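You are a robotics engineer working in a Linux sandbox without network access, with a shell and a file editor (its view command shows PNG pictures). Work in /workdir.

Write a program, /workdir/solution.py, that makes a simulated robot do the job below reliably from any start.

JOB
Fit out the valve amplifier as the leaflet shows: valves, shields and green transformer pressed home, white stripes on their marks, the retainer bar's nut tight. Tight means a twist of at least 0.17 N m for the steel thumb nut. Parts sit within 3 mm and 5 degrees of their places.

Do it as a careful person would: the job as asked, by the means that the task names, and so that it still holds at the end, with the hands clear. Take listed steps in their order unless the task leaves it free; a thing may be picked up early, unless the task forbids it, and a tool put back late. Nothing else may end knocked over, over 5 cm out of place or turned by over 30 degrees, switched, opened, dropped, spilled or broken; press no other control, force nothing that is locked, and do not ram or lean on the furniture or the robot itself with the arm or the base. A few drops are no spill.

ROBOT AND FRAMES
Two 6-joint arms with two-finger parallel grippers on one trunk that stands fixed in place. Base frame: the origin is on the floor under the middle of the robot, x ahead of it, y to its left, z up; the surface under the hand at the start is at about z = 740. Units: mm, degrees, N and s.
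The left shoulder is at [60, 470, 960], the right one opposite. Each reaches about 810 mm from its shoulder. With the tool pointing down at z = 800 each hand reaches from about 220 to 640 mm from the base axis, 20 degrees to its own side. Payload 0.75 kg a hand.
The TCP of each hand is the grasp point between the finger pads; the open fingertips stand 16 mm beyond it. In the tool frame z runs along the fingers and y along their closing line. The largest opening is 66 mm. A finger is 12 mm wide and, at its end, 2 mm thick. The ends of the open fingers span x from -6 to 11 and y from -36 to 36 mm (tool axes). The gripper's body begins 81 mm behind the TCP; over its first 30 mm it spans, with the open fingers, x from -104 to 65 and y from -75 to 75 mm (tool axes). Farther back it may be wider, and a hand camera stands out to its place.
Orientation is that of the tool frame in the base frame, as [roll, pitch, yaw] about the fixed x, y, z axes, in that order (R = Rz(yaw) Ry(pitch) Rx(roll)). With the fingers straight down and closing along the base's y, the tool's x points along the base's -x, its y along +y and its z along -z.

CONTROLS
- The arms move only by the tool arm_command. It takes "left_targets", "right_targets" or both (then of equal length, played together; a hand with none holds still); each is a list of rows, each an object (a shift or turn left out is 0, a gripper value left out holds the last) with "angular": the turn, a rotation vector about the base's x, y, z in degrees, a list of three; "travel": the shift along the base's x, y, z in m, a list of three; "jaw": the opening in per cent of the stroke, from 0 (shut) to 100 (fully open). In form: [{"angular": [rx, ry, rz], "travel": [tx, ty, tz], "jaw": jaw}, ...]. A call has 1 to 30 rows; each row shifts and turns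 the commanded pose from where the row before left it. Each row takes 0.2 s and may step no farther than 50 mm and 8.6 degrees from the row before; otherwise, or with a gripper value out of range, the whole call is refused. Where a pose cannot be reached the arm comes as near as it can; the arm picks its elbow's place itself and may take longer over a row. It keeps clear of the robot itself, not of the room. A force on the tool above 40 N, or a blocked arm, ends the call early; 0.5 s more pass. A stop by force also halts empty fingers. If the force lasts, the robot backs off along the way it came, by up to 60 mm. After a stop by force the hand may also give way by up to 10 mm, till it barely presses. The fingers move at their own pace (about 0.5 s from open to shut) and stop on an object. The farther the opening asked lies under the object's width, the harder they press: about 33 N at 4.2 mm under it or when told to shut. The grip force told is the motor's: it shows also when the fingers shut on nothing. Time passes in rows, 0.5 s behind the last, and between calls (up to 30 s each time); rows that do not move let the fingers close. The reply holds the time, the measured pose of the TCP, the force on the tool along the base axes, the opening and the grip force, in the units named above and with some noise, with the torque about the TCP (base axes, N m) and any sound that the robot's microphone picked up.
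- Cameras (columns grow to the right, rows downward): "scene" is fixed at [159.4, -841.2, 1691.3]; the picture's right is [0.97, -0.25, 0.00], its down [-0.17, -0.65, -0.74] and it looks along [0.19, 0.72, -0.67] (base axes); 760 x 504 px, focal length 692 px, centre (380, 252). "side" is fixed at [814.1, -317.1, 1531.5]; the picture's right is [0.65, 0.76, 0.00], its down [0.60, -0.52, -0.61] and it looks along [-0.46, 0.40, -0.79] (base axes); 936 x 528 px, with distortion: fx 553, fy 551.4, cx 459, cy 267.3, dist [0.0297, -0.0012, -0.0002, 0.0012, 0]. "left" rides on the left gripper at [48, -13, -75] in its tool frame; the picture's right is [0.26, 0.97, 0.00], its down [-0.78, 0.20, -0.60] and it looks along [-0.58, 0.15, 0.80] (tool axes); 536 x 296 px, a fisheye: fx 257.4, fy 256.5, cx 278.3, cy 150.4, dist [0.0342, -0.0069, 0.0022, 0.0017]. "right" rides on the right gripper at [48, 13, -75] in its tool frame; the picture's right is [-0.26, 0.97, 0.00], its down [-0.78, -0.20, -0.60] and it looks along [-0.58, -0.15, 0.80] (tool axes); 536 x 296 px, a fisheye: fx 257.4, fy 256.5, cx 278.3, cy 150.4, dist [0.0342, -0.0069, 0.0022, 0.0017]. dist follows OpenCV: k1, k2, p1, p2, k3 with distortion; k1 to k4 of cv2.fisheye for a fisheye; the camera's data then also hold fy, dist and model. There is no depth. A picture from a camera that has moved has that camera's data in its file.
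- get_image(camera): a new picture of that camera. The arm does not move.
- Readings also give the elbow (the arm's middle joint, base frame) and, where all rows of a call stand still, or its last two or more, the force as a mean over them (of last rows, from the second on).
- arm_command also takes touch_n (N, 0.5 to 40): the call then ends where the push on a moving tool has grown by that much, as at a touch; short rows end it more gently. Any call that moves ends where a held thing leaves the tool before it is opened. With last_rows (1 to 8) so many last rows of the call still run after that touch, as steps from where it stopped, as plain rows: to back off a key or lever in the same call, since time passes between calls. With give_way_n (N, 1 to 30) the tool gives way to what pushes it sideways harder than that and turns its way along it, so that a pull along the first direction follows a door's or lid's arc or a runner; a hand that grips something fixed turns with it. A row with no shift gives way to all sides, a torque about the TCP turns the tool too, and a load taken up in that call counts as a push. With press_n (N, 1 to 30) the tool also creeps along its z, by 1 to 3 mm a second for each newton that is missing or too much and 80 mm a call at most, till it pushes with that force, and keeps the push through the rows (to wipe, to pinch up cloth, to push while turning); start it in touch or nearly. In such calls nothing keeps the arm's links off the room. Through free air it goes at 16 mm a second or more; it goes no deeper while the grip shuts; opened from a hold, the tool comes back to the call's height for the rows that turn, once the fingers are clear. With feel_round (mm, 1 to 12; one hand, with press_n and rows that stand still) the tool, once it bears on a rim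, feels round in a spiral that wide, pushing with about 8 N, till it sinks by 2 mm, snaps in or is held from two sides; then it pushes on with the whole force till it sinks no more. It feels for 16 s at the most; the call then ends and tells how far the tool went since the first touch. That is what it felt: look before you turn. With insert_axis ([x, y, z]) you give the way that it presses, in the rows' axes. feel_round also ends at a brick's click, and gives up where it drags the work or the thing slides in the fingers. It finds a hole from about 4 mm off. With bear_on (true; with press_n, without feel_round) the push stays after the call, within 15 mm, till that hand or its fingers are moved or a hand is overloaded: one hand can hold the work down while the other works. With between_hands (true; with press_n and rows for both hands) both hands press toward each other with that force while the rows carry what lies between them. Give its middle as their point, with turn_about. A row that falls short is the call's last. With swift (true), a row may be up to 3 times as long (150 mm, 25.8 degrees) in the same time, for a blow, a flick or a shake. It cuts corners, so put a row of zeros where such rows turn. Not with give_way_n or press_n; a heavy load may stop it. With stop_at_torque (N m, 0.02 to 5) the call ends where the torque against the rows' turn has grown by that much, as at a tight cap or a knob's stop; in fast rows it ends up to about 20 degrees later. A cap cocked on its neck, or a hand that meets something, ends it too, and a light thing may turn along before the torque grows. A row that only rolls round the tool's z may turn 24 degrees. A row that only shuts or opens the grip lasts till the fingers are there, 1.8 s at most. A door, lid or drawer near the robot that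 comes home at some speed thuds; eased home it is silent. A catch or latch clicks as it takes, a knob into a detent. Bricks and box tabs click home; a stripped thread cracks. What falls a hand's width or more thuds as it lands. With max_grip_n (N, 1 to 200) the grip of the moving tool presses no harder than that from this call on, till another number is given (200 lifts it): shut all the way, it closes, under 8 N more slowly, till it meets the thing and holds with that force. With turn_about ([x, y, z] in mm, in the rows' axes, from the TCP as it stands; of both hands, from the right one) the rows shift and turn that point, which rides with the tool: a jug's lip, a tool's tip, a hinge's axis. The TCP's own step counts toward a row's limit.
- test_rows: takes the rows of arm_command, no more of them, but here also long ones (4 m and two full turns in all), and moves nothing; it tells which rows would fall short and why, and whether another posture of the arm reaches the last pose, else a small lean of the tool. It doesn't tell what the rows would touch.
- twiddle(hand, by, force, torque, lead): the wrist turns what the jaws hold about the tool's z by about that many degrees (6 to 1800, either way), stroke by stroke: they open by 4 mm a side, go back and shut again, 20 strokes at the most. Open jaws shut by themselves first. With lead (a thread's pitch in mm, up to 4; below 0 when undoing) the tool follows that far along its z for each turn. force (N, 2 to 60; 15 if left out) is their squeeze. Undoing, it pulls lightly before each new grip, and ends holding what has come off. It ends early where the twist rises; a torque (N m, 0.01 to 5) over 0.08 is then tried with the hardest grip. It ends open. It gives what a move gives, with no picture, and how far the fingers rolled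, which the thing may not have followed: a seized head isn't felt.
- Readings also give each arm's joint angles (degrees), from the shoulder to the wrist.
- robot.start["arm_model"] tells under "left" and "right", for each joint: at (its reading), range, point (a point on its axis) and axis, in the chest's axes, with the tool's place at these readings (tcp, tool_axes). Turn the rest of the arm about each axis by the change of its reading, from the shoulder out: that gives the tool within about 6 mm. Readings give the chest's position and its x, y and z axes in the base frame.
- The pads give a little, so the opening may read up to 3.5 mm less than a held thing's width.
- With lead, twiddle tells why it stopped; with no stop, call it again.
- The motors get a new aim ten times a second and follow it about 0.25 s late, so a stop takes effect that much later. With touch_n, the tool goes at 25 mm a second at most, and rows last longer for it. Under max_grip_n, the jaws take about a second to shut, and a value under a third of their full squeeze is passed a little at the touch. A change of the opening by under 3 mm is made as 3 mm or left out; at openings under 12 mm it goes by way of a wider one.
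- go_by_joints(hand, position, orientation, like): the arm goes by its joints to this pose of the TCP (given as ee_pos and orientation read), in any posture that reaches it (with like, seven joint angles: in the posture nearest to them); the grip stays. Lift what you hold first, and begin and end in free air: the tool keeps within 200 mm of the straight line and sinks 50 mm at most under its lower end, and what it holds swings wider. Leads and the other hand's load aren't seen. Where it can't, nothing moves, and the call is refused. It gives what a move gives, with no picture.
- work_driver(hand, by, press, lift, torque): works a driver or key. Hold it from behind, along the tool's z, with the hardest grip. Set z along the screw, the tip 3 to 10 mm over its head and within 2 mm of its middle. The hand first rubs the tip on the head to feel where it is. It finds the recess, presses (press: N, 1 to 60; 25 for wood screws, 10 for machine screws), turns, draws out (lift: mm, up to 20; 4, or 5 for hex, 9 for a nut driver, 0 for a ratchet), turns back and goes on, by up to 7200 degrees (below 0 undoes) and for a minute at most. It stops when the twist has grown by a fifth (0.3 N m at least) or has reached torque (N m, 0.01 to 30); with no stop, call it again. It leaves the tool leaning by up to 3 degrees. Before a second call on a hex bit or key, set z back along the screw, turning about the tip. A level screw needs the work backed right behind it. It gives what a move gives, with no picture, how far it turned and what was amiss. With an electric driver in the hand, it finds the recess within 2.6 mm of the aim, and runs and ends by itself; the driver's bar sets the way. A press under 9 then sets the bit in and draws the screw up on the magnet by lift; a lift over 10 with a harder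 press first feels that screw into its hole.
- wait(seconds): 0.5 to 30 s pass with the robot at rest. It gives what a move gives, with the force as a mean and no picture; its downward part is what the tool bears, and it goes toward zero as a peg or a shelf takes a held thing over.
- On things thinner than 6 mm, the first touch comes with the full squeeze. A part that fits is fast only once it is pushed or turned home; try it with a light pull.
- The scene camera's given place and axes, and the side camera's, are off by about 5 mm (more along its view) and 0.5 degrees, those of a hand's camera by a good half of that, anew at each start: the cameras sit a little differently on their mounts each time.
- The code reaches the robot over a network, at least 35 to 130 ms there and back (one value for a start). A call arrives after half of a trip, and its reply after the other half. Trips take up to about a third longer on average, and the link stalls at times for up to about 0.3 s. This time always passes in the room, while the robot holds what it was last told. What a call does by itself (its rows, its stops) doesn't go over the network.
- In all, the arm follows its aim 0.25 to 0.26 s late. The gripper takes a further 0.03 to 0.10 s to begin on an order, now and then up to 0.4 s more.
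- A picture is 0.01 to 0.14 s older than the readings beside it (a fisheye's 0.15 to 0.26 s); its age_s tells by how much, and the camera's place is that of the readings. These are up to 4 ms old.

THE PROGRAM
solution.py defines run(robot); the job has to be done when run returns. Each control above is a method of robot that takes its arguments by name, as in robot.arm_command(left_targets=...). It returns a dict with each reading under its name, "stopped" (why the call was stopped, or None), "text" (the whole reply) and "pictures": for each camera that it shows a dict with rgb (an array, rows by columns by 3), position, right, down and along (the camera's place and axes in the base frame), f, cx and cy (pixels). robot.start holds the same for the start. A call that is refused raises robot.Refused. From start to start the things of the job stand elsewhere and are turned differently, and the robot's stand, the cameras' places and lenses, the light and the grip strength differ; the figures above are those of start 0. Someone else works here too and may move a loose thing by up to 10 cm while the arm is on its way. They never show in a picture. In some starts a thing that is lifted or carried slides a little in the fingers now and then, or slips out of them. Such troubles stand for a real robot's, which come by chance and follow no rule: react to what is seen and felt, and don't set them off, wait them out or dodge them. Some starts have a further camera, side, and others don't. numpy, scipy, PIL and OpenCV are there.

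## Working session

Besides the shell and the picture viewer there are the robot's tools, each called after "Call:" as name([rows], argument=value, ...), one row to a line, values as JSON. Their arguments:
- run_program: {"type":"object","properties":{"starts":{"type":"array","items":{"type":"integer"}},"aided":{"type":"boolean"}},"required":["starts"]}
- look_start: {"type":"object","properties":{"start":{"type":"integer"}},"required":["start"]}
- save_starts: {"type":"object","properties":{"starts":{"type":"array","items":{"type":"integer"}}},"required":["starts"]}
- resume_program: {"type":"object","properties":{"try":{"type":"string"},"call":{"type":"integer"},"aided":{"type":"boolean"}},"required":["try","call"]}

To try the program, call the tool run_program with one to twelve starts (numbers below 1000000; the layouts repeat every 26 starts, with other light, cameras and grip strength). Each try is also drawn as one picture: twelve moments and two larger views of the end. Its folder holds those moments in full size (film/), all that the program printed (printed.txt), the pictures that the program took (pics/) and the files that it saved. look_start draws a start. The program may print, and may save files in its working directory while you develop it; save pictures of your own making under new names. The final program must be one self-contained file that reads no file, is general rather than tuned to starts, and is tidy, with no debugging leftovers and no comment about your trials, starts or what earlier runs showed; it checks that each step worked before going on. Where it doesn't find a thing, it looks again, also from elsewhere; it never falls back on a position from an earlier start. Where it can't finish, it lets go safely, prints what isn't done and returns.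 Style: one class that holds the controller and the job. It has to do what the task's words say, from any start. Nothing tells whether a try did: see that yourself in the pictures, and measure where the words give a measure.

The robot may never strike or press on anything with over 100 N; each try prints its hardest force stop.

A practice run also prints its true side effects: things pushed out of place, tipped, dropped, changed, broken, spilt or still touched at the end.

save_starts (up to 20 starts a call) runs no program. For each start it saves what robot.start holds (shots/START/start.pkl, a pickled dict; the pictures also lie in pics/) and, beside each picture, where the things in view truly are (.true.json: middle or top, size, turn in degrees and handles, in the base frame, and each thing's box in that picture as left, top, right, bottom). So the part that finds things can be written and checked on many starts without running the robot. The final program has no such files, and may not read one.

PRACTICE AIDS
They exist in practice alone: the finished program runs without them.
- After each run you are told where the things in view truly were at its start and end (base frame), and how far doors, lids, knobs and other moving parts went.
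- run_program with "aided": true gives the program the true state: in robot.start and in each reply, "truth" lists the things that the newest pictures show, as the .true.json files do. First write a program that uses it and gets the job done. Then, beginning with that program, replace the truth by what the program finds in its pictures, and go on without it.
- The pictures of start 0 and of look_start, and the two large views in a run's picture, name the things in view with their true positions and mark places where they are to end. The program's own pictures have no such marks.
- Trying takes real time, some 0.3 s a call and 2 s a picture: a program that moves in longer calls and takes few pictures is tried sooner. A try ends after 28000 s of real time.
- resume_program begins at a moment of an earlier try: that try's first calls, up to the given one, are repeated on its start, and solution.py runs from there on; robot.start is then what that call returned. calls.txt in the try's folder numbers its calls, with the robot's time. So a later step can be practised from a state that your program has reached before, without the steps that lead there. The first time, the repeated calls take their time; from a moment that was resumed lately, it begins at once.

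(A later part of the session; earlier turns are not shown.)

```bash
cd /workdir; awk '/==== green/{p=1} p{print} /#412/{if(p&&/advance/)exit}' runs/053_start52/printed.txt | head -75 | cut -c1-200; echo; awk '/==== green/{p=1} p{print}' runs/053_start71/printed.txt | head -62 | cut -c1-200
```

```text
  #316 next_move(0) ==== green (80.0, -41.0): green at [382.,-166.,752.] right merit 10.5 lean 15 head -250 h 42 aside None t 519
  #319 confirm(0) v1 score 0.83 moved [4.6,0.6,0.2] z 751.9 tilt [-0.2,0.2]
  #327 confirm(0) v2 score 1.00 moved [0.5,0.6,-1.1] z 750.8 tilt [-0.1,0.4]
  #327 read_stripe(0) doubt 1.4 dir -152.7 true (-155.0, 0)
  #330 inspect(1) v3 share 0.36/0.67 change [0.,-0.5,-1.1,0.3,-0.] gap 31.8
  #332 inspect(1) v4 share 0.46/0.41 change [0.2,-0.6,1.,0.1,-0.] gap 31.8
  #332 sight_again(0) fit 0.41 share 0.91 n 88 off [-0.7,-0.1,0.2] [0.2,0.1,0.2] | true-est (tool x,y,z) [1.,-0.2,-2.5] tilt 1 est [-0.3,-0.]
  #334 inspect(1) v5 share 0.43/0.43 change [0.1,-0.7,-0.9,-0.4,-0.] gap 31.8
  #334 sight_again(0) fit 0.43 share 0.87 n 175 off [-0.5,-0.3,0.3] [0.5,0.1,0.] | true-est (tool x,y,z) [1.3,-0.1,-0.6] tilt 1 est [-0.5,-0.3]
  #338 aim_over(3) [0.3,-0.1,2.1]
  #341 touch_down(3) [0.,-1.6,-2.7]
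  #344 touch_down(3) [0.1,0.7,2.3]
  #344 land(9) True [-0.8,-0.3,-8.2]
  #345 inspect(1) v6 share 0.43/0.52 change [0.3,-0.9,1.7,0.2,-0.1] gap 31.8
  #345 read_stripe(0) doubt 4.1 dir -167.4 true (175.0, 2)
  #346 swivel(1) -15.7 turn 0.2 off [-0.3,0.7,2.7] Tz 0.06
  #347 inspect(1) v7 share 0.52/0.43 change [0.,-0.8,-0.8,0.3,-0.] gap 31.8
  #347 read_stripe(0) doubt 5.0 dir 151.8 true (159.0, 1)
  #348 swivel(1) 25.1 turn -0.2 off [0.2,-0.,0.4] Tz -0.06
  #349 inspect(1) v8 share 0.43/0.50 change [0.1,-0.6,0.9,-0.4,-0.] gap 31.8
  #349 read_stripe(0) doubt 4.4 dir -163.3 true (-176.0, 1)
  #350 swivel(1) -19.8 turn 0.0 off [-0.,0.8,1.9] Tz 0.02
  #351 inspect(1) v9 share 0.50/0.46 change [0.1,-1.3,-1.,0.5,-0.] gap 31.8
  #351 read_stripe(0) doubt 4.9 dir 159.1 true (165.0, 1)
  #352 swivel(1) 17.8 turn -0.1 off [-0.2,0.2,0.] Tz -0.09
  #354 touch_down(2) [0.1,0.4,1.6]
   HEARD 357 ['heard: snap']
  #357 press(3) True [-0.2,0.7,-1.8] turn -0.2 from -0.1
  #360 lookout(0) green right score 1.09
  #362 sight_again(0) fit 0.46 share 0.82 n 99 off [0.6,0.7,-1.6] [-0.3,-0.2,-0.2]
  #362 read_stripe(0) doubt 1.0 dir -178.2 true (-178.0, 0)
  #362 stripe_miss(2) 5.1 fit 0.88 true 5.0
  #365 sight_again(0) fit 0.88 share 0.84 n 157 off [0.3,0.1,-0.7] [0.2,-0.5,-0.]
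  #372 sight_again(0) fit 0.88 share 0.66 n 213 off [0.3,0.1,-0.8] [0.,-0.4,-0.2]
  #372 read_stripe(0) doubt 1.0 dir 177.1 true (-178.0, 0)
  #374 swivel(1) -5.1 turn -3.5 off [0.8,0.5,-0.4] Tz 0.29
  #375 swivel(1) -1.2 turn -3.6 off [0.8,0.5,-0.3] Tz 0.26
  #376 swivel(1) -1.1 turn -3.6 off [0.7,0.5,-0.3] Tz 0.23
  #377 swivel(1) -1.1 turn -3.7 off [0.6,0.5,-0.3] Tz 0.21
  #378 swivel(1) -1.0 turn -3.7 off [0.6,0.5,-0.3] Tz 0.30
  #379 swivel(1) -1.0 turn -3.7 off [0.6,0.6,-0.3] Tz 0.28
  #380 swivel(1) -1.0 turn -3.9 off [0.5,0.4,-0.3] Tz 0.28
  #381 swivel(1) -0.8 turn -3.8 off [0.6,0.3,-0.4] Tz 0.22
  #382 swivel(1) -0.8 turn -3.9 off [0.6,0.4,-0.4] Tz 0.26
  #383 swivel(1) -0.7 turn -3.9 off [0.5,0.4,-0.4] Tz 0.23
  #384 swivel(1) -0.8 turn -4.0 off [0.7,0.6,-0.4] Tz 0.21
  #386 touch_down(2) [0.5,0.6,1.6]
  #386 press(0) True [0.5,0.6,-0.4] turn -4.1 from -4.1
  #389 lookout(0) green right score 1.09
  #391 sight_again(0) fit 0.88 share 0.82 n 97 off [0.1,0.7,-1.4] [-0.2,-0.,-0.1]
  #391 read_stripe(0) doubt 1.0 dir -178.2 true (-178.0, 0)
  #391 stripe_miss(2) 5.0 fit 0.85 true 5.0
  #394 sight_again(0) fit 0.85 share 0.83 n 155 off [0.2,0.1,-0.2] [0.2,-0.4,0.1]
  #400 sight_again(0) fit 0.85 share 0.64 n 211 off [0.4,0.1,-0.6] [0.2,-0.4,-0.2]
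  #400 read_stripe(0) doubt 1.0 dir 177.1 true (-178.0, 0)
  #402 swivel(1) -5.0 turn -3.7 off [0.7,0.8,-0.4] Tz 0.19
  #403 swivel(1) -0.9 turn -3.8 off [0.5,0.6,-0.4] Tz 0.27
  #404 swivel(1) -0.8 turn -3.8 off [0.5,0.6,-0.4] Tz 0.29
  #405 swivel(1) -0.8 turn -4.0 off [0.5,0.5,-0.5] Tz 0.12
  #407 touch_down(2) [0.5,0.5,1.5]
  #407 press(0) True [0.5,0.5,-0.5] turn -4.0 from -4.0
  #410 lookout(0) green right score 1.09
  #412 sight_again(0) fit 0.85 share 0.78 n 97 off [0.3,0.9,-1.4] [-0.,-0.2,0.]
  #412 read_stripe(0) doubt 1.0 dir -178.2 true (-178.0, 0)
  #412 stripe_miss(2) 4.9 fit 0.92 true 5.0
  #415 sight_again(0) fit 0.92 share 0.83 n 153 off [0.4,0.2,-0.6] [0.3,-0.6,-0.1]
  #422 sight_again(0) fit 0.92 share 0.66 n 215 off [0.3,0.1,-0.5] [0.2,-0.5,-0.1]
  #422 read_stripe(0) doubt 1.0 dir 177.1 true (-178.0, 0)
  #424 swivel(1) -4.9 turn -3.7 off [0.3,0.1,-0.6] Tz 0.31
  #425 swivel(1) -0.9 turn -3.7 off [0.3,-0.,-0.6] Tz 0.25
  #426 swivel(1) -0.9 turn -4.0 off [-0.1,-0.1,-0.6] Tz 0.11
  #428 touch_down(2) [0.,-0.1,1.2]
  #428 press(0) True [0.,-0.1,-0.8] turn -4.3 from -4.3
  #431 advance(119) state vaam:822/-93 lava:840/-94 smva:824 smva:824 smva:824 grtr:823/-88
dump m7 call 431 t 673.2

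  #333 next_move(0) ==== green (80.0, -41.0): green at [613.,-235.,740.] right merit 10.5 lean 20 head -30 h 42 aside None t 545
  #336 confirm(0) v2 score 1.05 moved [1.5,-0.6,0.] z 739.9 tilt [-0.1,0.1]
  #342 confirm(0) v3 score 1.22 moved [-0.2,0.1,0.8] z 740.7 tilt [-0.4,0.3]
  #342 read_stripe(0) doubt 0.9 dir 60.1 true (61.0, 0)
  #345 inspect(1) v4 share 0.64/0.93 change [0.2,-1.2,0.2,-0.,-0.] gap 31.9
  #347 inspect(1) v5 share 0.31/0.31 change [0.1,-0.2,0.2,0.,-0.] gap 31.9
  #347 sight_again(0) fit 0.31 share 0.93 n 116 off [0.4,-0.2,1.2] [0.3,-0.3,-0.1] | true-est (tool x,y,z) [0.6,2.1,0.8] tilt 1 est [-0.3,0.3]
  #349 inspect(1) v6 share 0.37/0.37 change [0.2,-0.2,0.8,0.6,-0.] gap 31.9
  #349 sight_again(0) fit 0.37 share 0.89 n 202 off [0.5,-0.1,0.7] [-0.,-0.3,-0.1] | true-est (tool x,y,z) [1.1,1.2,0.7] tilt 1 est [-0.2,0.6]
  #355 aim_over(2) [0.7,1.1,5.]
  #358 touch_down(3) [-0.7,0.4,3.9]
  #367 seek(9) True [1.7,-0.,-2.9]
  #371 touch_down(4) [0.4,-0.4,0.7]
  #371 land(18) True [-0.4,-2.1,-9.4]
  #372 inspect(1) v7 share 0.37/0.37 change [0.2,0.5,0.5,-0.5,-0.] gap 31.9
  #372 read_stripe(0) doubt 5.1 dir 162.4 true (179.0, 1)
  #373 swivel(1) 17.2 turn -0.2 off [-0.7,0.3,0.5] Tz -0.11
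  #374 inspect(1) v8 share 0.37/0.56 change [0.2,-0.1,0.6,0.,-0.] gap 31.9
  #374 read_stripe(0) doubt 5.1 dir -177.6 true (-164.0, 1)
  #375 swivel(1) -2.8 turn -0.3 off [-1.3,0.4,0.2] Tz 0.14
  #376 inspect(1) v9 share 0.56/0.33 change [0.2,-0.2,0.6,-0.,-0.] gap 31.9
  #376 read_stripe(0) doubt 5.1 dir 179.7 true (-167.0, 1)
   HEARD 378 ['heard: snap']
  #378 touch_down(2) [-1.3,0.,1.5]
  #378 press(0) True [-1.3,0.,-0.5] turn 0.0 from 0.0
  #381 lookout(0) green right score 1.09
  #383 sight_again(0) fit 0.33 share 0.61 n 121 off [0.4,-0.9,0.5] [0.2,-0.2,0.4]
  #383 read_stripe(0) doubt 0.9 dir -167.9 true (-167.0, 0)
  #383 stripe_miss(2) 12.0 fit 0.85 true 13.0
  #386 sight_again(0) fit 0.85 share 0.82 n 151 off [1.,-0.4,-1.1] [-0.2,-0.7,-0.3]
  #392 sight_again(0) fit 0.85 share 0.65 n 214 off [1.,-0.4,-1.3] [-0.4,-0.3,-0.2]
  #392 read_stripe(0) doubt 3.6 dir -167.1 true (-167.0, 0)
   HEARD 394 ['heard: pop']
   SUSPECTS [('green', (80.0, -41.0))]
  #394 swivel(1) -12.0 turn 1.7 off [0.1,-0.2,-0.3] Tz 0.02
  #396 touch_down(2) [0.3,-0.5,1.5]
   HEARD 398 ['heard: snap']
  #398 press(2) True [0.3,-0.5,-0.6] turn 1.4 from 1.4
  #401 lookout(0) green right score 1.07
  #403 sight_again(0) fit 0.85 share 0.66 n 132 off [0.8,-1.,-0.6] [-0.2,-0.3,0.1]
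  #403 read_stripe(0) doubt 1.1 dir -174.1 true (-173.0, 0)
  #403 stripe_miss(2) 6.1 fit 0.92 true 7.0
  #406 sight_again(0) fit 0.92 share 0.82 n 150 off [0.7,-0.2,-0.8] [0.,-0.7,-0.2]
  #411 sight_again(0) fit 0.92 share 0.64 n 207 off [0.7,-0.1,-1.] [-0.2,-0.4,-0.2]
  #411 read_stripe(0) doubt 1.0 dir 180.0 true (-173.0, 0)
  #413 swivel(1) -6.1 turn -4.2 off [0.3,-0.,-0.2] Tz 0.40
   HEARD 414 ['heard: pop']
   SUSPECTS [('green', (80.0, -41.0))]
  #414 swivel(1) -1.5 turn -5.5 off [-0.2,-0.3,-0.3] Tz 0.01
  #416 touch_down(2) [-0.1,-0.3,1.6]
   HEARD 418 ['heard: snap']
  #418 press(2) True [-0.2,-0.2,-0.5] turn -5.3 from -5.6
  #421 lookout(0) green right score 1.08
  #423 sight_again(0) fit 0.92 share 0.57 n 100 off [0.7,-0.7,-0.3] [-0.,-0.2,0.1]
  #423 read_stripe(0) doubt 1.3 dir -175.2 true (-175.0, 0)
  #423 stripe_miss(2) 5.0 fit 0.79 true 5.0
  #426 sight_again(0) fit 0.79 share 0.81 n 149 off [0.7,-0.3,-0.6] [0.,-0.6,-0.3]
  #432 sight_again(0) fit 0.79 share 0.63 n 206 off [0.7,-0.3,-0.6] [-0.1,-0.5,-0.3]
  #432 read_stripe(0) doubt 1.0 dir 179.9 true (-175.0, 0)
  #435 swivel(1) -5.0 turn -3.2 off [0.8,0.6,-0.1] Tz 0.26
  #436 swivel(1) -1.2 turn -3.3 off [0.7,0.6,-0.1] Tz 0.24
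  #437 swivel(1) -1.1 turn -3.4 off [0.6,0.5,-0.1] Tz 0.25
```

```bash
cd /workdir; ls; wc -l src/*; cat src/75_fit.py
```

```text
dev
pics
runs
shots
solution.py
src
src_047
src_052
start0
   152 src/00_head.py
    10 src/05_init.py
   346 src/10_arm.py
   170 src/20_see.py
   207 src/30_amp.py
   256 src/35_parts.py
   121 src/40_survey.py
    95 src/50_plan.py
   211 src/60_grasp.py
   288 src/70_handle.py
   228 src/75_fit.py
    99 src/80_job.py
     2 src/99_run.py
  2185 total

    # ---------------------------------------------------------------- putting parts on the amplifier

    def sight_again(self, views):
        """Corrects the amplifier's pose as this hand sees it; once the bar is on, that tells best where the post is."""
        arm, views = views[0].arm, [self.past_load(view) for view in views]
        sighting = self.sight_amp(views, arm.amp, (3.0, 0.7), (7, 3, 2, 1.5))
        if self.filled("bar", POST):
            foot, frame = self.home_pose("bar", POST, sighting.amp if len(views) == 1 else arm.amp)
            fit = self.fit(views, "bar", foot, frame, (5.0, 5.0, 3.0, 1.0, 1.0, 8.0) if len(views) == 1 else (2.0, 2.0, 1.0, 1.0, 1.0, 8.0), (7, 3, 2))
            if fit.share > 0.45:
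                arm.amp = (fit.foot - sighting.amp[1] @ np.append(POST, POST_SHOULDER - DECK), sighting.amp[1])
                return
        if sighting.share > 0.45:
            arm.amp = sighting.amp
        elif len(views) == 1:
            self.lost.append(self.amp[0])
            raise Trouble("the amplifier is not where it was")

    def line_up(self, arm, spot, level):
        """Brings the held part's foot over a spot of the amplifier by sight."""
        part, arm.amp = arm.holds, self.amp
        frame, merit = self.best_turn(arm, *self.home_pose(part.kind, spot), False)
        if merit < min(part.merit, 0.0) - 3.0:
            raise Trouble(f"the {NAMES[part.kind]} is held wrongly for its place")
        frame = arm.amp[1].T @ frame

        def over(height):
            return self.hand_for(part, self.on_amp(*spot, level + height, arm.amp), arm.amp[1] @ frame)

        points = self.on_amp(*spot, level) + rings({"bar": (45.0, -35.0), "nut": (30.0, -13.0), "shield": (26.0, RIM - level)}.get(part.kind, (20.0, 0.0)))[::4]
        self.travel(arm, self.vantage(arm, *over(14.0), points, self.solids(part)), rest=2)
        views = [self.inspect(arm)]
        self.sight_again(views)
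        self.travel(arm, self.joints_for(arm, *over(14.0)), rest=2)
        self.sight_again(views + [self.inspect(arm)])
        self.move(arm, *over(6.0), 6.0, rest=2)
        self.settle(arm, part.inside[0], self.on_amp(*spot, level + 6.0, arm.amp), 4.0, 2.0)

    def turn_of(self, arm, part, frame):
        """How far the part in this hand is turned about the upright of these axes."""
        return bearing(frame.T @ self.held_pose(arm, part.inside)[1][:, 0])

    def free_turns(self, arm, part, foot, frame):
        """The range of turns through which the hand can go round a seated part, from where it is."""
        turns = np.arange(-240.0, 241.0, 4.0)
        places, axes = self.hand_for(part, foot, frame @ spin(2, self.turn_of(arm, part, frame) + turns))
        merit = self.rate(arm, part.kind, foot, frame, places, axes, self.solids(part))
        here = np.argmin(np.abs(turns) + 999.0 * (merit < -50.0))
        runs = ndimage.label(merit > max(min(merit[np.abs(turns - turns[here]) < 42.0].max() - 2.5, 2.0, merit[here] - 0.3), -50.0))[0]
        free = turns[runs == runs[here]] if runs[here] else np.zeros(1)
        return free.min(), free.max()

    def swivel(self, arm, foot, frame, angle, **options):
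        """Carries the hand round the axis of the seated part that it holds, bearing on it lightly."""
        part, strain = arm.holds, self.strain(arm, foot, 2.0)
        start, joints, path = self.turn_of(arm, part, frame), arm.joints, []
        count = int(abs(angle) / 6.0) + 1
        for share in np.arange(1, count + 1) / count:
            joints = self.joints_for(arm, *self.hand_for(part, foot, frame @ spin(2, start + share * angle)), joints)
            path.append(joints + strain)
        self.follow(arm, path, rest=2, **options)

    def regrip(self, arm, foot, frame, angle):
        """Lets a seated part go and takes it again this much farther round."""
        part = arm.holds
        self.put_at(part, foot, frame @ spin(2, self.turn_of(arm, part, frame)))
        self.release(arm)
        part.inside = (part.planned[0], part.planned[1] @ spin(2, bearing(part.planned[1].T @ part.inside[1][:, 0]) - angle))
        self.set_jaw(arm, self.opening_for(arm, part, *self.hand_for(part, foot, part.frame)), 1)
        self.reach_for(arm, part)
        self.clasp(arm, part)

    def turn_by(self, arm, foot, frame, angle):
        """Turns a seated part, with new grips where the hand runs out of room."""
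        part = arm.holds
        for _ in range(16):
            low, high = self.free_turns(arm, part, foot, frame)
            step = np.clip(angle, low - 2.0, high + 2.0)
            if abs(step) < min(abs(angle), 12.0):
                self.regrip(arm, foot, frame, np.clip(-angle - 12.0 * np.sign(angle), low, high))
                continue
            before = self.turn_of(arm, part, frame)
            self.swivel(arm, foot, frame, step)
            angle -= step + wrap(self.turn_of(arm, part, frame) - before - step)
            if abs(angle) < 0.7:
                return
        raise Trouble(f"there is no room to turn the {NAMES[part.kind]}")

    def stripe_to_mark(self, arm, foot, frame):
        """Turns a seated part till its stripe is at the mark, and reads it anew where the camera has it in view."""
        part = arm.holds
        for _ in range(4):
            self.read_stripe(part, [self.inspect(arm, False)])
            turn = self.turn_of(arm, part, frame)
            if abs(turn) < 1.2:
                break
            self.turn_by(arm, foot, frame, -turn)
            if part.doubt > FAIR:
                break
        if part.doubt > FAIR:
            raise Trouble(f"the stripe of the {NAMES[part.kind]} has to be looked at again")

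    def stripe_miss(self, part):
        """Looks at a fitted part from the side of its mark; gives how far the stripe is off it."""
        part.doubt, part.looked = 20.0, np.zeros(360)
        arm = self.view_stripe(part)
        miss = bearing(self.home_pose(part.kind, part.seat, arm.amp)[1].T @ part.frame[:, 0]) * (part.doubt < FAIR)
        self.put_at(part, *self.home_pose(part.kind, part.seat))
        part.doubt = 1.0
        return miss

    def true_up(self, part):
        """Checks the stripe of a fitted part; while it is off its mark, the part is twisted loose and pressed home anew."""
        for _ in range(3):
            miss = self.stripe_miss(part)
            if abs(miss) < 2.7:
                return
            move = self.grip_in_place(part)
            self.take(move)
            arm, foot = move.arm, self.spot(move.arm, part.inside[0])
            self.turn_by(arm, foot, self.home_pose(part.kind, part.seat, arm.amp)[1], -miss)
            part.others = None
            self.touch_down(arm, part.inside[0], foot - 2.0 * UP, False)
            self.press_home(arm, foot)

    def plug_in(self, arm, spot):
        """Seats the held valve or transformer in its socket, turns it to its mark and presses it home."""
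        part = arm.holds
        if not part.seat:
            self.line_up(arm, spot, RIM)
            mouth = self.on_amp(*spot, RIM, arm.amp)
            if not self.land(arm, part.inside[0], mouth, RIM - SHAPES[part.kind].home, 2.6 if part.kind == "small" else 5.0):
                raise Trouble(f"the {NAMES[part.kind]} did not go into its socket")
            part.seat, foot = spot, self.spot(arm, part.inside[0])
            if part.kind in STRIPES and np.hypot(*(foot - mouth)[:2]) > 3.0:
                self.regrip(arm, np.append(mouth[:2], foot[2]), arm.amp[1], 0.0)
        foot = self.spot(arm, part.inside[0])
        if part.kind in STRIPES and part.others is None:
            self.stripe_to_mark(arm, foot, self.home_pose(part.kind, spot, arm.amp)[1])
        self.touch_down(arm, part.inside[0], foot - 2.0 * UP, part.kind not in STRIPES)
        self.press_home(arm, foot)
        if part.kind in STRIPES:
            self.true_up(part)

    def press_home(self, arm, foot):
        """Presses the seated part till it snaps in; one that was in before and only doubted need not snap."""
        part = arm.holds
        self.press(arm, foot)
        if not part.home:
            if part.others is None:
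                part.doubt = max(part.doubt, 2.0 * FAIR)
                raise Trouble(f"the {NAMES[part.kind]} did not snap in")
            self.suspect(part.others)
        self.leave_home(arm, part.seat)

    def leave_home(self, arm, spot):
        part = arm.holds
        part.seat, part.home, part.others = spot, spot, None
        self.put_at(part, *self.home_pose(part.kind, spot))
        self.release(arm)

    def cover(self, arm, spot):
        """Lowers the held shield over a small valve, which a touch from the side would loosen, and presses it onto the socket."""
        part, top = arm.holds, SHAPES["small"].home + SHAPES["small"].height
        if not part.seat:
            self.line_up(arm, spot, top - 2.5)
            point, axes, rim = part.inside[0], self.tool_pose(arm)[1], self.on_amp(*spot, RIM, arm.amp)
            self.aim_over(arm, point, self.on_amp(*spot, top - 10.0, arm.amp))
            if self.touch_down(arm, point, self.on_amp(*spot, top - 7.5, arm.amp), False) > 1.5 or not self.lower(arm, point, rim + 2.0 * UP, axes):
                raise Trouble("the shield does not slide down over its valve")
            if not self.hop(arm, point, rim):
                raise Trouble("the shield does not go over its socket")
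            part.seat = spot
            self.sink(arm, point, RIM - 10.0)
            if not self.filled("small", spot):
                raise Trouble("a small valve popped out under its shield")
        self.press_home(arm, self.spot(arm, part.inside[0]))

    def onto_post(self, arm, depth):
        """Lines the hole of the held part up with the post and lets it sink this far."""
        part = arm.holds
        self.line_up(arm, POST, POST_TOP)
        if not self.land(arm, part.inside[0], self.on_amp(*POST, POST_TOP, arm.amp), depth, 0.5 * depth - 1.0):
            raise Trouble(f"the {NAMES[part.kind]} did not go onto the post")

    def lay_bar(self, arm, spot):
        """Lowers the bar over the post till it lies on the post's shoulder and the large valves."""
        self.onto_post(arm, 12.0)
        home, point = self.home_pose("bar", spot, arm.amp)[0], arm.holds.inside[0]
        if self.touch_down(arm, point, home - 2.0 * UP) > 4.5 and not self.seek(arm, point, home, 2.0):
            raise Trouble("the retainer bar does not come down on the valves")
        self.leave_home(arm, spot)

    def stroke(self, arm, foot, frame, angle):
        """Turns the nut by a stroke; tells whether the twist stopped it."""
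        try:
            self.swivel(arm, foot, frame, angle, stop_at_torque=TIGHT)
        except Trouble:
            if "torque" not in (self.reply["stopped"] or ""):
                raise
            return True
        return False

    def screw_on(self, arm, spot):
        """Sets the nut on the post and turns it down, stroke by stroke, till the twist stops it twice running."""
        part = arm.holds
        if not part.seat:
            self.onto_post(arm, 9.0)
            part.seat = spot
        foot, frame, stops = self.spot(arm, part.inside[0]), arm.amp[1], 0
        while part.turned < 2.0 * 360.0 * NUT_RUN / PITCH:
            low, high = self.free_turns(arm, part, foot, frame)
            if high - low < 12.0:
                raise Trouble("there is no room to turn the thumb nut")
            if low > -20.0:
                self.regrip(arm, foot, frame, min(high, 150.0 + low))
                foot = foot + 0.6 * (self.spot(arm, part.inside[0]) - foot) * (1, 1, 0)
                low = self.free_turns(arm, part, foot, frame)[0]
            before = self.turn_of(arm, part, frame)
            stops = stops + 1 if self.stroke(arm, foot, frame, np.clip(low, -150.0, -12.0)) else 0
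            turn = abs(wrap(self.turn_of(arm, part, frame) - before))
            if stops > 1 and turn < 15.0 and part.turned > 180.0 * NUT_RUN / PITCH:
                self.leave_home(arm, spot)
                return
            part.turned += max(turn, 10.0)
            foot = foot + 0.6 * (self.spot(arm, part.inside[0]) - foot) * (1, 1, 0) - UP * PITCH * turn / 360.0 * (part.turned < 360.0 * NUT_RUN / PITCH)
        raise Trouble("the thumb nut does not get tight")
```

```bash
cd /workdir; cat src/70_handle.py
```

```text
    # ---------------------------------------------------------------- taking, holding and letting go

    def put_at(self, part, foot, frame):
        part.foot, part.frame, part.solid = foot, frame, self.solid_of(part.kind, foot, frame)

    @staticmethod
    def hand_for(part, foot, frame):
        """The tool pose that puts a held part at this pose."""
        axes = frame @ part.inside[1].T
        return foot - axes @ part.inside[0], axes

    def held_pose(self, arm, inside=None):
        place, axes = self.tool_pose(arm)
        foot, frame = inside or arm.holds.inside
        return place + axes @ foot, axes @ frame

    def hold_as(self, arm, foot, frame):
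        """Notes where the held part is in the hand."""
        part, (place, axes) = arm.holds, self.tool_pose(arm)
        part.inside = ((foot - place) @ axes, axes.T @ frame)
        part.cloud = part.inside[0] + self.cloud_of(part.kind) @ part.inside[1].T

    def past_load(self, view):
        """The view with the held part blanked out."""
        mask = self.open_area(view)
        if view.arm.holds:
            corners = self.project(view, view.arm.holds.cloud, self.mounted(view.arm, view.mount))
            hull = cv2.convexHull(np.rint(np.clip(corners, -2000, 2000)).astype(np.int32))
            cv2.polylines(cv2.fillConvexPoly(mask, hull, 0.0), [hull], True, 0.0, 9)
        return Record(**{**vars(view), "layers": {**view.layers, "open": mask}})

    def best_view(self, arm, places, axes, worth, points, solids):
        """Of some tool poses, the clear one that shows most of these points and is worth most besides."""
        view, camera = self.past_load(Record(**{**vars(arm.view), "gap": arm.gap})), self.mounted(arm)
        seen = self.sample(cv2.erode(view.layers["open"], np.ones((13, 13)), borderValue=0), self.project(view, (points - places[:, None]) @ axes, camera))
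        joints, stretch = self.inverse(arm, places, axes)
        worth = worth - 9.0 * ((stretch > 599.0) | (joints[:, 4] < 9.0) | np.any((joints < JOINT_LOW) | (joints > JOINT_HIGH), axis=1))
        best = np.argsort(-np.minimum(seen.mean(1), 0.95) - worth)[:1500]
        eyes = np.repeat(places[best] + axes[best] @ camera[0], len(points), axis=0)
        seen[best] *= self.in_sight(eyes, np.tile(points, (len(best), 1)), solids).reshape(len(best), -1)
        score = np.minimum(seen.mean(1), 0.95) + worth
        best = best[np.argsort(-score[best])[:200]]
        room = self.clearance(arm, places[best], axes[best], arm.gap, self.solids(arm.holds), arm.holds and arm.holds.cloud)
        score = score[best] - 0.05 * np.maximum(10.0 - room, 0.0) - 2.0 * (room < 3.0)
        best = best[score.argmax()]
        return Record(arm=arm, score=score.max(), joints=self.joints_for(arm, places[best], axes[best]))

    def vantage(self, arm, place, axes, points, solids, aside=0.0):
        """Joint angles near a tool pose, and no lower, from which the camera sees most of these points; `aside` asks for a view from the side."""
        ways = np.meshgrid(np.arange(-30.0, 151.0, 15.0), np.arange(-60.0, 61.0, 20.0), np.arange(0.0, 61.0, 20.0), np.arange(0.0, 37.0, 12.0))
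        ways = np.stack(ways, -1).reshape(-1, 4)
        places, axes = place + ways[:, :3] @ spin(2, bearing(axes[:, 1]) + 90.0).T, axes @ spin(1, ways[:, 3])
        worth = aside * np.abs(ways[:, 1]) / (90.0 + np.abs(ways[:, 0])) - np.linalg.norm(ways * (1, 1, 1, 2.5), axis=1) / 500.0
        return self.best_view(arm, places, axes, worth, points, solids).joints

    def lookout(self, part):
        """The best view, for either free hand, of the side of a part on which its stripe is thought to be."""
        ways = np.meshgrid(np.arange(-75.0, 76.0, 15.0), np.arange(33.0, 70.0, 9.0), (130.0, 165.0, 200.0), np.arange(0.0, 360.0, 22.5), np.arange(-15.0, 61.0, 15.0))
        turn, rise, far, heading, lean = (way.ravel() for way in ways)
        stripe, solids, views = np.outer(STRIPES[part.kind][0][1], UP) + (17.0, 0.0, 0.0), self.solids(part), []
        points = part.foot + np.vstack([stripe, stripe, rings((24.0, 30.0), (24.0, 60.0))[::8], rings((45.0, 12.0))[::8]]) @ part.frame.T
        eyes, axes = part.foot + 35.0 * UP + far[:, None] * (part.frame @ spin(2, turn) @ spin(1, -rise))[..., 0], attitude(heading, lean)
        worth = 0.5 * np.cos(np.radians(turn)) - far / 700.0 - np.abs(lean - 20.0) / 600.0 - rise / 300.0
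        for arm in (arm for arm in self.arms.values() if not arm.holds):
            places = eyes - axes @ self.mounted(arm)[0]
            cramped = self.room(np.stack([eyes, places, places - 110.0 * axes[..., 2], places - HAND * axes[..., 2]]), self.solids()).min(0) < 22.0
            views.append(self.best_view(arm, places, axes, worth - cramped - np.linalg.norm(eyes - self.spot(arm), axis=1) / 3000.0, points, solids))
        return max(views, key=lambda view: view.score)

    def confirm(self, part, views, steps):
        """Corrects the pose of a loose part by close views; tells whether it shows there."""
        solids, lying, depth = self.solids(part), self.lies(part), 2.0 if len(views) > 1 else 0.5
        level = SHAPES[part.kind].radius - TELLTALES[part.kind][0] * part.frame[2, 2] if lying else 12.0 * (part.foot[2] > TABLE + 6.0)
        spread = (4, 4, depth, 2, 2, 6) if lying else (5, 5, depth, 0.5, 0.5, 5 if part.kind == "bar" else 0.01)
        fit = self.refine(views, part.kind, np.append(part.foot[:2], TABLE + level), part.frame, 1.5, steps, spread, solids[solids[:, 6] > TABLE + 20.0], part.sense)
        part.score = fit.score
        if part.score > 0.45:
            part.sense = fit.sense
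            self.put_at(part, fit.foot, fit.frame)
        return part.score > 0.45

    def forget(self, part, place):
        self.parts = [other for other in self.parts if other is not part]
        self.lost.append(place)

    def locate(self, part, views):
        """Corrects the pose of a part that is about to be taken; a seated one goes with the amplifier."""
        axis = part.frame[:, 2]
        if part.seat:
            self.sight_again(views)
            amp = views[0].arm.amp
            self.put_at(part, np.append(self.on_amp(*part.seat, DECK, amp)[:2], part.foot[2]), amp[1] @ spin(2, bearing(amp[1].T @ part.frame[:, 0])))
        elif not self.confirm(part, views, 5 if len(views) == 1 else 3) and len(views) == 1:
            self.forget(part, part.foot)
            raise Trouble(f"a {NAMES[part.kind]} is not where it was")
        elif axis @ part.frame[:, 2] < 0.0:
            raise Trouble(f"a {NAMES[part.kind]} lies the other way round")

    def take(self, move):
        """Finds a part again from close by and grips it."""
        part, arm, move.part.merit = move.part, move.arm, move.merit
        part.inside = part.planned = ((part.foot - move.place) @ move.axes, move.axes.T @ part.frame)
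        self.set_jaw(arm, self.opening_for(arm, part, move.place, move.axes), 1)
        points = part.foot + self.cloud_of(part.kind) @ part.frame.T
        self.travel(arm, self.vantage(arm, np.append(move.place[:2], part.solid[6] + 28.0), move.axes, points, self.solids(part), 0.3), rest=2)
        views, arm.amp = [self.look(arm)], self.amp
        self.locate(part, views)
        self.reach_for(arm, part)
        views.append(self.look(arm))
        self.locate(part, views)
        self.read_stripe(part, views)
        self.clasp(arm, part)
        self.pops = []

    def lift(self, arm):
        """Lifts the held part off whatever it stands on or in."""
        part = arm.holds
        height = self.tool_pose(arm)[0][2] + (70.0 if part.seat and part.kind == "shield" else 35.0)
        part.seat = None
        self.move(arm, *self.raised(arm, arm.joints, height, 602.0), 10.0, rest=1)
        part.home, part.others, self.pops = None, None, []
        self.inspect(arm)

    def reach_for(self, arm, part):
        """Brings the open fingers down on both sides of a part."""
        pad = np.array([PAD[0], 0.0, self.depth_for(part)])
        place, axes = self.hand_for(part, part.foot, part.frame)
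        above = self.raised(arm, self.joints_for(arm, place, axes), part.solid[6] + 28.0, 602.0)[0]
        self.travel(arm, self.joints_for(arm, above, axes), rest=1)
        self.settle(arm, pad, above + axes @ pad, 2.0, 8.0)
        if not self.lower(arm, pad, place + axes @ pad, axes):
            raise Trouble(f"the fingers met something over a {NAMES[part.kind]}")
        self.settle(arm, pad, place + axes @ pad, 1.5, 2.5)

    def clasp(self, arm, part):
        """Shuts the fingers on a part, which they bring into the middle and square to themselves."""
        place, axes = self.hand_for(part, part.foot, part.frame)
        self.settle(arm, PAD, place + axes @ PAD)
        self.set_jaw(arm, 0.0)
        if abs(arm.gap - 2.0 * SHAPES[part.kind].radius + 1.0) > 3.5:
            if arm.gap < 5.0:
                self.forget(part, part.foot)
            self.set_jaw(arm, 2.0 * SHAPES[part.kind].radius + OPENING + 3.0)
            raise Trouble(f"the fingers did not close on the {NAMES[part.kind]}")
        place, axes = self.tool_pose(arm)
        across = axes[:, 1] @ part.frame * ((0, 1, 0) if part.kind == "bar" else (1, 1, 0))
        turn = twist(np.degrees(np.cross(part.frame @ unit(across), axes[:, 1])))
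        foot = place + turn @ (part.foot - place)
        arm.holds = part
        self.hold_as(arm, foot - ((foot - place) @ axes[:, 1]) * axes[:, 1], turn @ part.frame)
        part.gripped, part.doubt = part.inside, np.hypot(part.doubt, 1.0)

    def inspect(self, arm, carried=True):
        """Looks at the held part and corrects how it sits in the fingers, also after a slip."""
        part, view = arm.holds, self.look(arm)
        if arm.gap < 2.0 * SHAPES[part.kind].radius - 9.0:
            arm.holds = None
            self.forget(part, view.tool[0])
            raise Trouble(f"the {NAMES[part.kind]} slipped out of the fingers")
        foot, frame = self.held_pose(arm, part.gripped)
        basis = np.column_stack([np.cross(view.tool[1][:, 1], frame[:, 2]), view.tool[1][:, 1], frame[:, 2]])
        pad = view.tool[0] + view.tool[1] @ PAD
        spread = (1.0, 1.0, 1.5, 1.5, 3.0, 1.5) if part.kind == "bar" else (0.5, 1.5, 1.5, 1.5, 0.3, 0.01)
        fit = self.fit([view], part.kind, foot, frame, spread, (5, 3, 2), (pad - foot) @ frame, None, basis)
        if carried:
            slips = np.stack(np.meshgrid(np.arange(-6.0, 6.1, 1.5), np.arange(-15.0, 6.1, 1.5), np.arange(-18.0, 18.1, 3.0)), -1).reshape(-1, 3)
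            turns = basis @ spin(1, slips[:, 2]) @ basis.T
            feet, frames = pad + turns @ (foot - pad) + slips[:, :2] @ basis[:, ::2].T, turns @ frame
            size = np.linalg.norm(slips * (4.0, 1.0, 0.5 if part.kind == "bar" else 2.5), axis=1)
            best = np.argmax(self.match([view], part.kind, feet, frames, 1.5, ()) - 0.008 * size)
            slid = self.fit([view], part.kind, feet[best], frames[best], spread, (5, 3, 2), (pad - foot) @ frame, None, basis)
            if slid.share > max(fit.share + 0.125, 0.5) and slid.score > fit.score + 0.2:
                self.hold_as(arm, slid.foot, slid.frame)
                part.gripped, fit = part.inside, slid
        if fit.share > 0.4:
            self.hold_as(arm, fit.foot, fit.frame)
        self.put_at(part, *self.held_pose(arm))
        return view

    def read_stripe(self, part, views):
        """Turns a keyed part's first axis toward its stripe as the views show it, or else toward the side that was seen least."""
        if part.kind not in STRIPES:
            return
        total, weight = self.stripe_signs(views, part.kind, part.foot, part.frame, self.solids(part))
        score = ndimage.gaussian_filter1d(total / (weight + 0.5), 2.0, mode="wrap")
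        near = score.argmax() + np.arange(-10, 11)
        part.looked = part.looked + ndimage.minimum_filter1d(weight, 21, mode="wrap")
        if score.max() > 0.04 and weight[near % 360].min() > 0.3:
            angle = wrap(np.average(near, weights=np.maximum(score[near % 360] - 0.5 * score.max(), 0.0)))
            eye = (views[-1].place - part.foot) @ part.frame
            doubt = np.hypot(0.9, 5.0 * np.sin(np.radians(bearing(eye) - angle))) + 3.0 * (len(views) > 2)
            if abs(angle) < 12.0:
                angle, doubt = angle / (1.0 + (doubt / part.doubt) ** 2), min(doubt, part.doubt)
            elif part.doubt < FAIR and part.looked[0] < 0.3:
                return
            part.looked, part.doubt = np.zeros(360), doubt
        elif part.doubt >= GUESS or part.doubt > SURE and part.looked[0] > 1.5:
            angle = np.argmax(ndimage.gaussian_filter1d(np.exp(-2.0 * part.looked), 30.0, mode="wrap"))
            part.looked, part.doubt = np.roll(part.looked, -angle), GUESS
        else:
            return
        turn = spin(2, angle)
        part.frame = part.frame @ turn
        part.inside, part.gripped = ((foot, frame @ turn) for foot, frame in (part.inside, part.gripped))

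    def view_stripe(self, part):
        """Reads the stripe of a standing part with a free hand, if one can get a view of it; gives the hand."""
        view = self.lookout(part)
        arm, arm.amp = view.arm, self.amp
        if view.score > 0.0:
            self.travel(arm, view.joints, rest=3)
            views = [self.look(arm)]
            self.locate(part, views)
            if part.seat:
                fit = self.fit(views, part.kind, part.foot, part.frame, (2.0, 2.0, 1.5, 1.0, 1.0, 0.01), (4, 2, 2), TELLTALES[part.kind][0], self.solids(part))
                self.put_at(part, fit.foot, fit.frame)
            self.read_stripe(part, views)
        return arm

    def seek_stripe(self, part):
        """Looks for the stripe of a keyed part from up to three sides, as long as that tells anything new."""
        for _ in range(3):
            before = part.frame
            if part.doubt < SURE or self.lies(part):
                return
            self.view_stripe(part)
            if part.frame[:, 0] @ before[:, 0] > 0.95:
                return

    def best_turn(self, arm, foot, frame, free=True):
        """Axes for the held part at a place that suit the hand: any turn of `frame`, the nearer the better for a stripe."""
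        part = arm.holds
        turns = np.arange(-180.0, 180.0, 180.0 if part.kind == "bar" else TURN_STEP)
        frames = frame @ spin(2, turns)
        places, axes = self.hand_for(part, foot, frames)
        merit = self.rate(arm, part.kind, foot, frame, places, axes, self.solids(part))
        if part.kind in TURNED and not free:
            merit = self.with_leeway(merit, np.abs(turns) + part.doubt)
        if part.kind in STRIPES:
            merit = merit - 0.012 * np.abs(turns)
        return frames[merit.argmax()], merit.max()

    def opening_for(self, arm, part, place, axes):
        """How wide the fingers may open round a part at this tool pose."""
        gaps, solids = np.minimum(2.0 * SHAPES[part.kind].radius + np.arange(8.0, 25.0, 2.0), STROKE), self.solids(part)
        rooms = [self.room(place + self.finger_cloud(gap) @ axes.T, solids).min() for gap in gaps]
        return gaps[np.argmax(np.minimum(rooms, (gaps - gaps[0]) / 2.0 + 4.0) + 0.01 * gaps)]

    def release(self, arm):
        """Opens the fingers without a jerk and lifts them clear of the part."""
        part = arm.holds
        self.relax(arm, 0.8)
        self.set_jaw(arm, self.opening_for(arm, part, *self.tool_pose(arm)), 2)
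        arm.holds = None
        self.rise(arm, part.solid[6] + 30.0)

    def rise(self, arm, height):
        self.move(arm, *self.raised(arm, arm.joints, height, 602.0), 10.0)

    def set_down(self, arm, spot, frame):
        """Puts the held part on the bench."""
        part = arm.holds
        unread = part.kind in STRIPES and part.doubt > FAIR and frame[2, 2] > 0.7
        frame = self.best_turn(arm, spot, spin(2, 180.0) if unread else frame)[0]
        self.travel(arm, self.joints_for(arm, *self.hand_for(part, spot + 22.0 * UP, frame)), rest=2)
        self.inspect(arm)
        self.move(arm, *self.hand_for(part, spot + 7.0 * UP, frame), 6.0, rest=2)
        left = self.touch_down(arm, part.inside[0], spot - 12.0 * UP)
        if left < 2.0:
            self.near = max(self.near, spot[0] + 35.0)
            raise Trouble("the bench does not reach this far")
        if left > 20.5:
            self.fixtures.append(np.array([*spot[:2], 0.0, 0.0, 0.0, 10.0, TABLE + 5.0]))
            self.lost.append(spot)
            raise self.held_up(arm)
        foot = self.held_pose(arm)[0]
        self.put_at(part, np.append(foot[:2], np.clip(foot[2], spot[2] - 3.0, spot[2] + 3.0)), frame)
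        part.moves, part.tried, part.doubt = part.moves + 1, [], np.hypot(part.doubt, 2.0)
        self.release(arm)

    def put_away(self, arm):
        """Puts the held part on the free spot that suits the hand best."""
        part = arm.holds
        poses = [pose for spot in self.free_spots(part, 8) for lying in {False, self.lies(part)} for pose in self.resting_poses(part, spot, lying)]
        if not poses:
            raise Trouble("there is no free spot on the bench")
        self.set_down(arm, *max(poses, key=lambda pose: self.best_turn(arm, *pose)[1] + 6.0 * pose[1][2, 2]))
```

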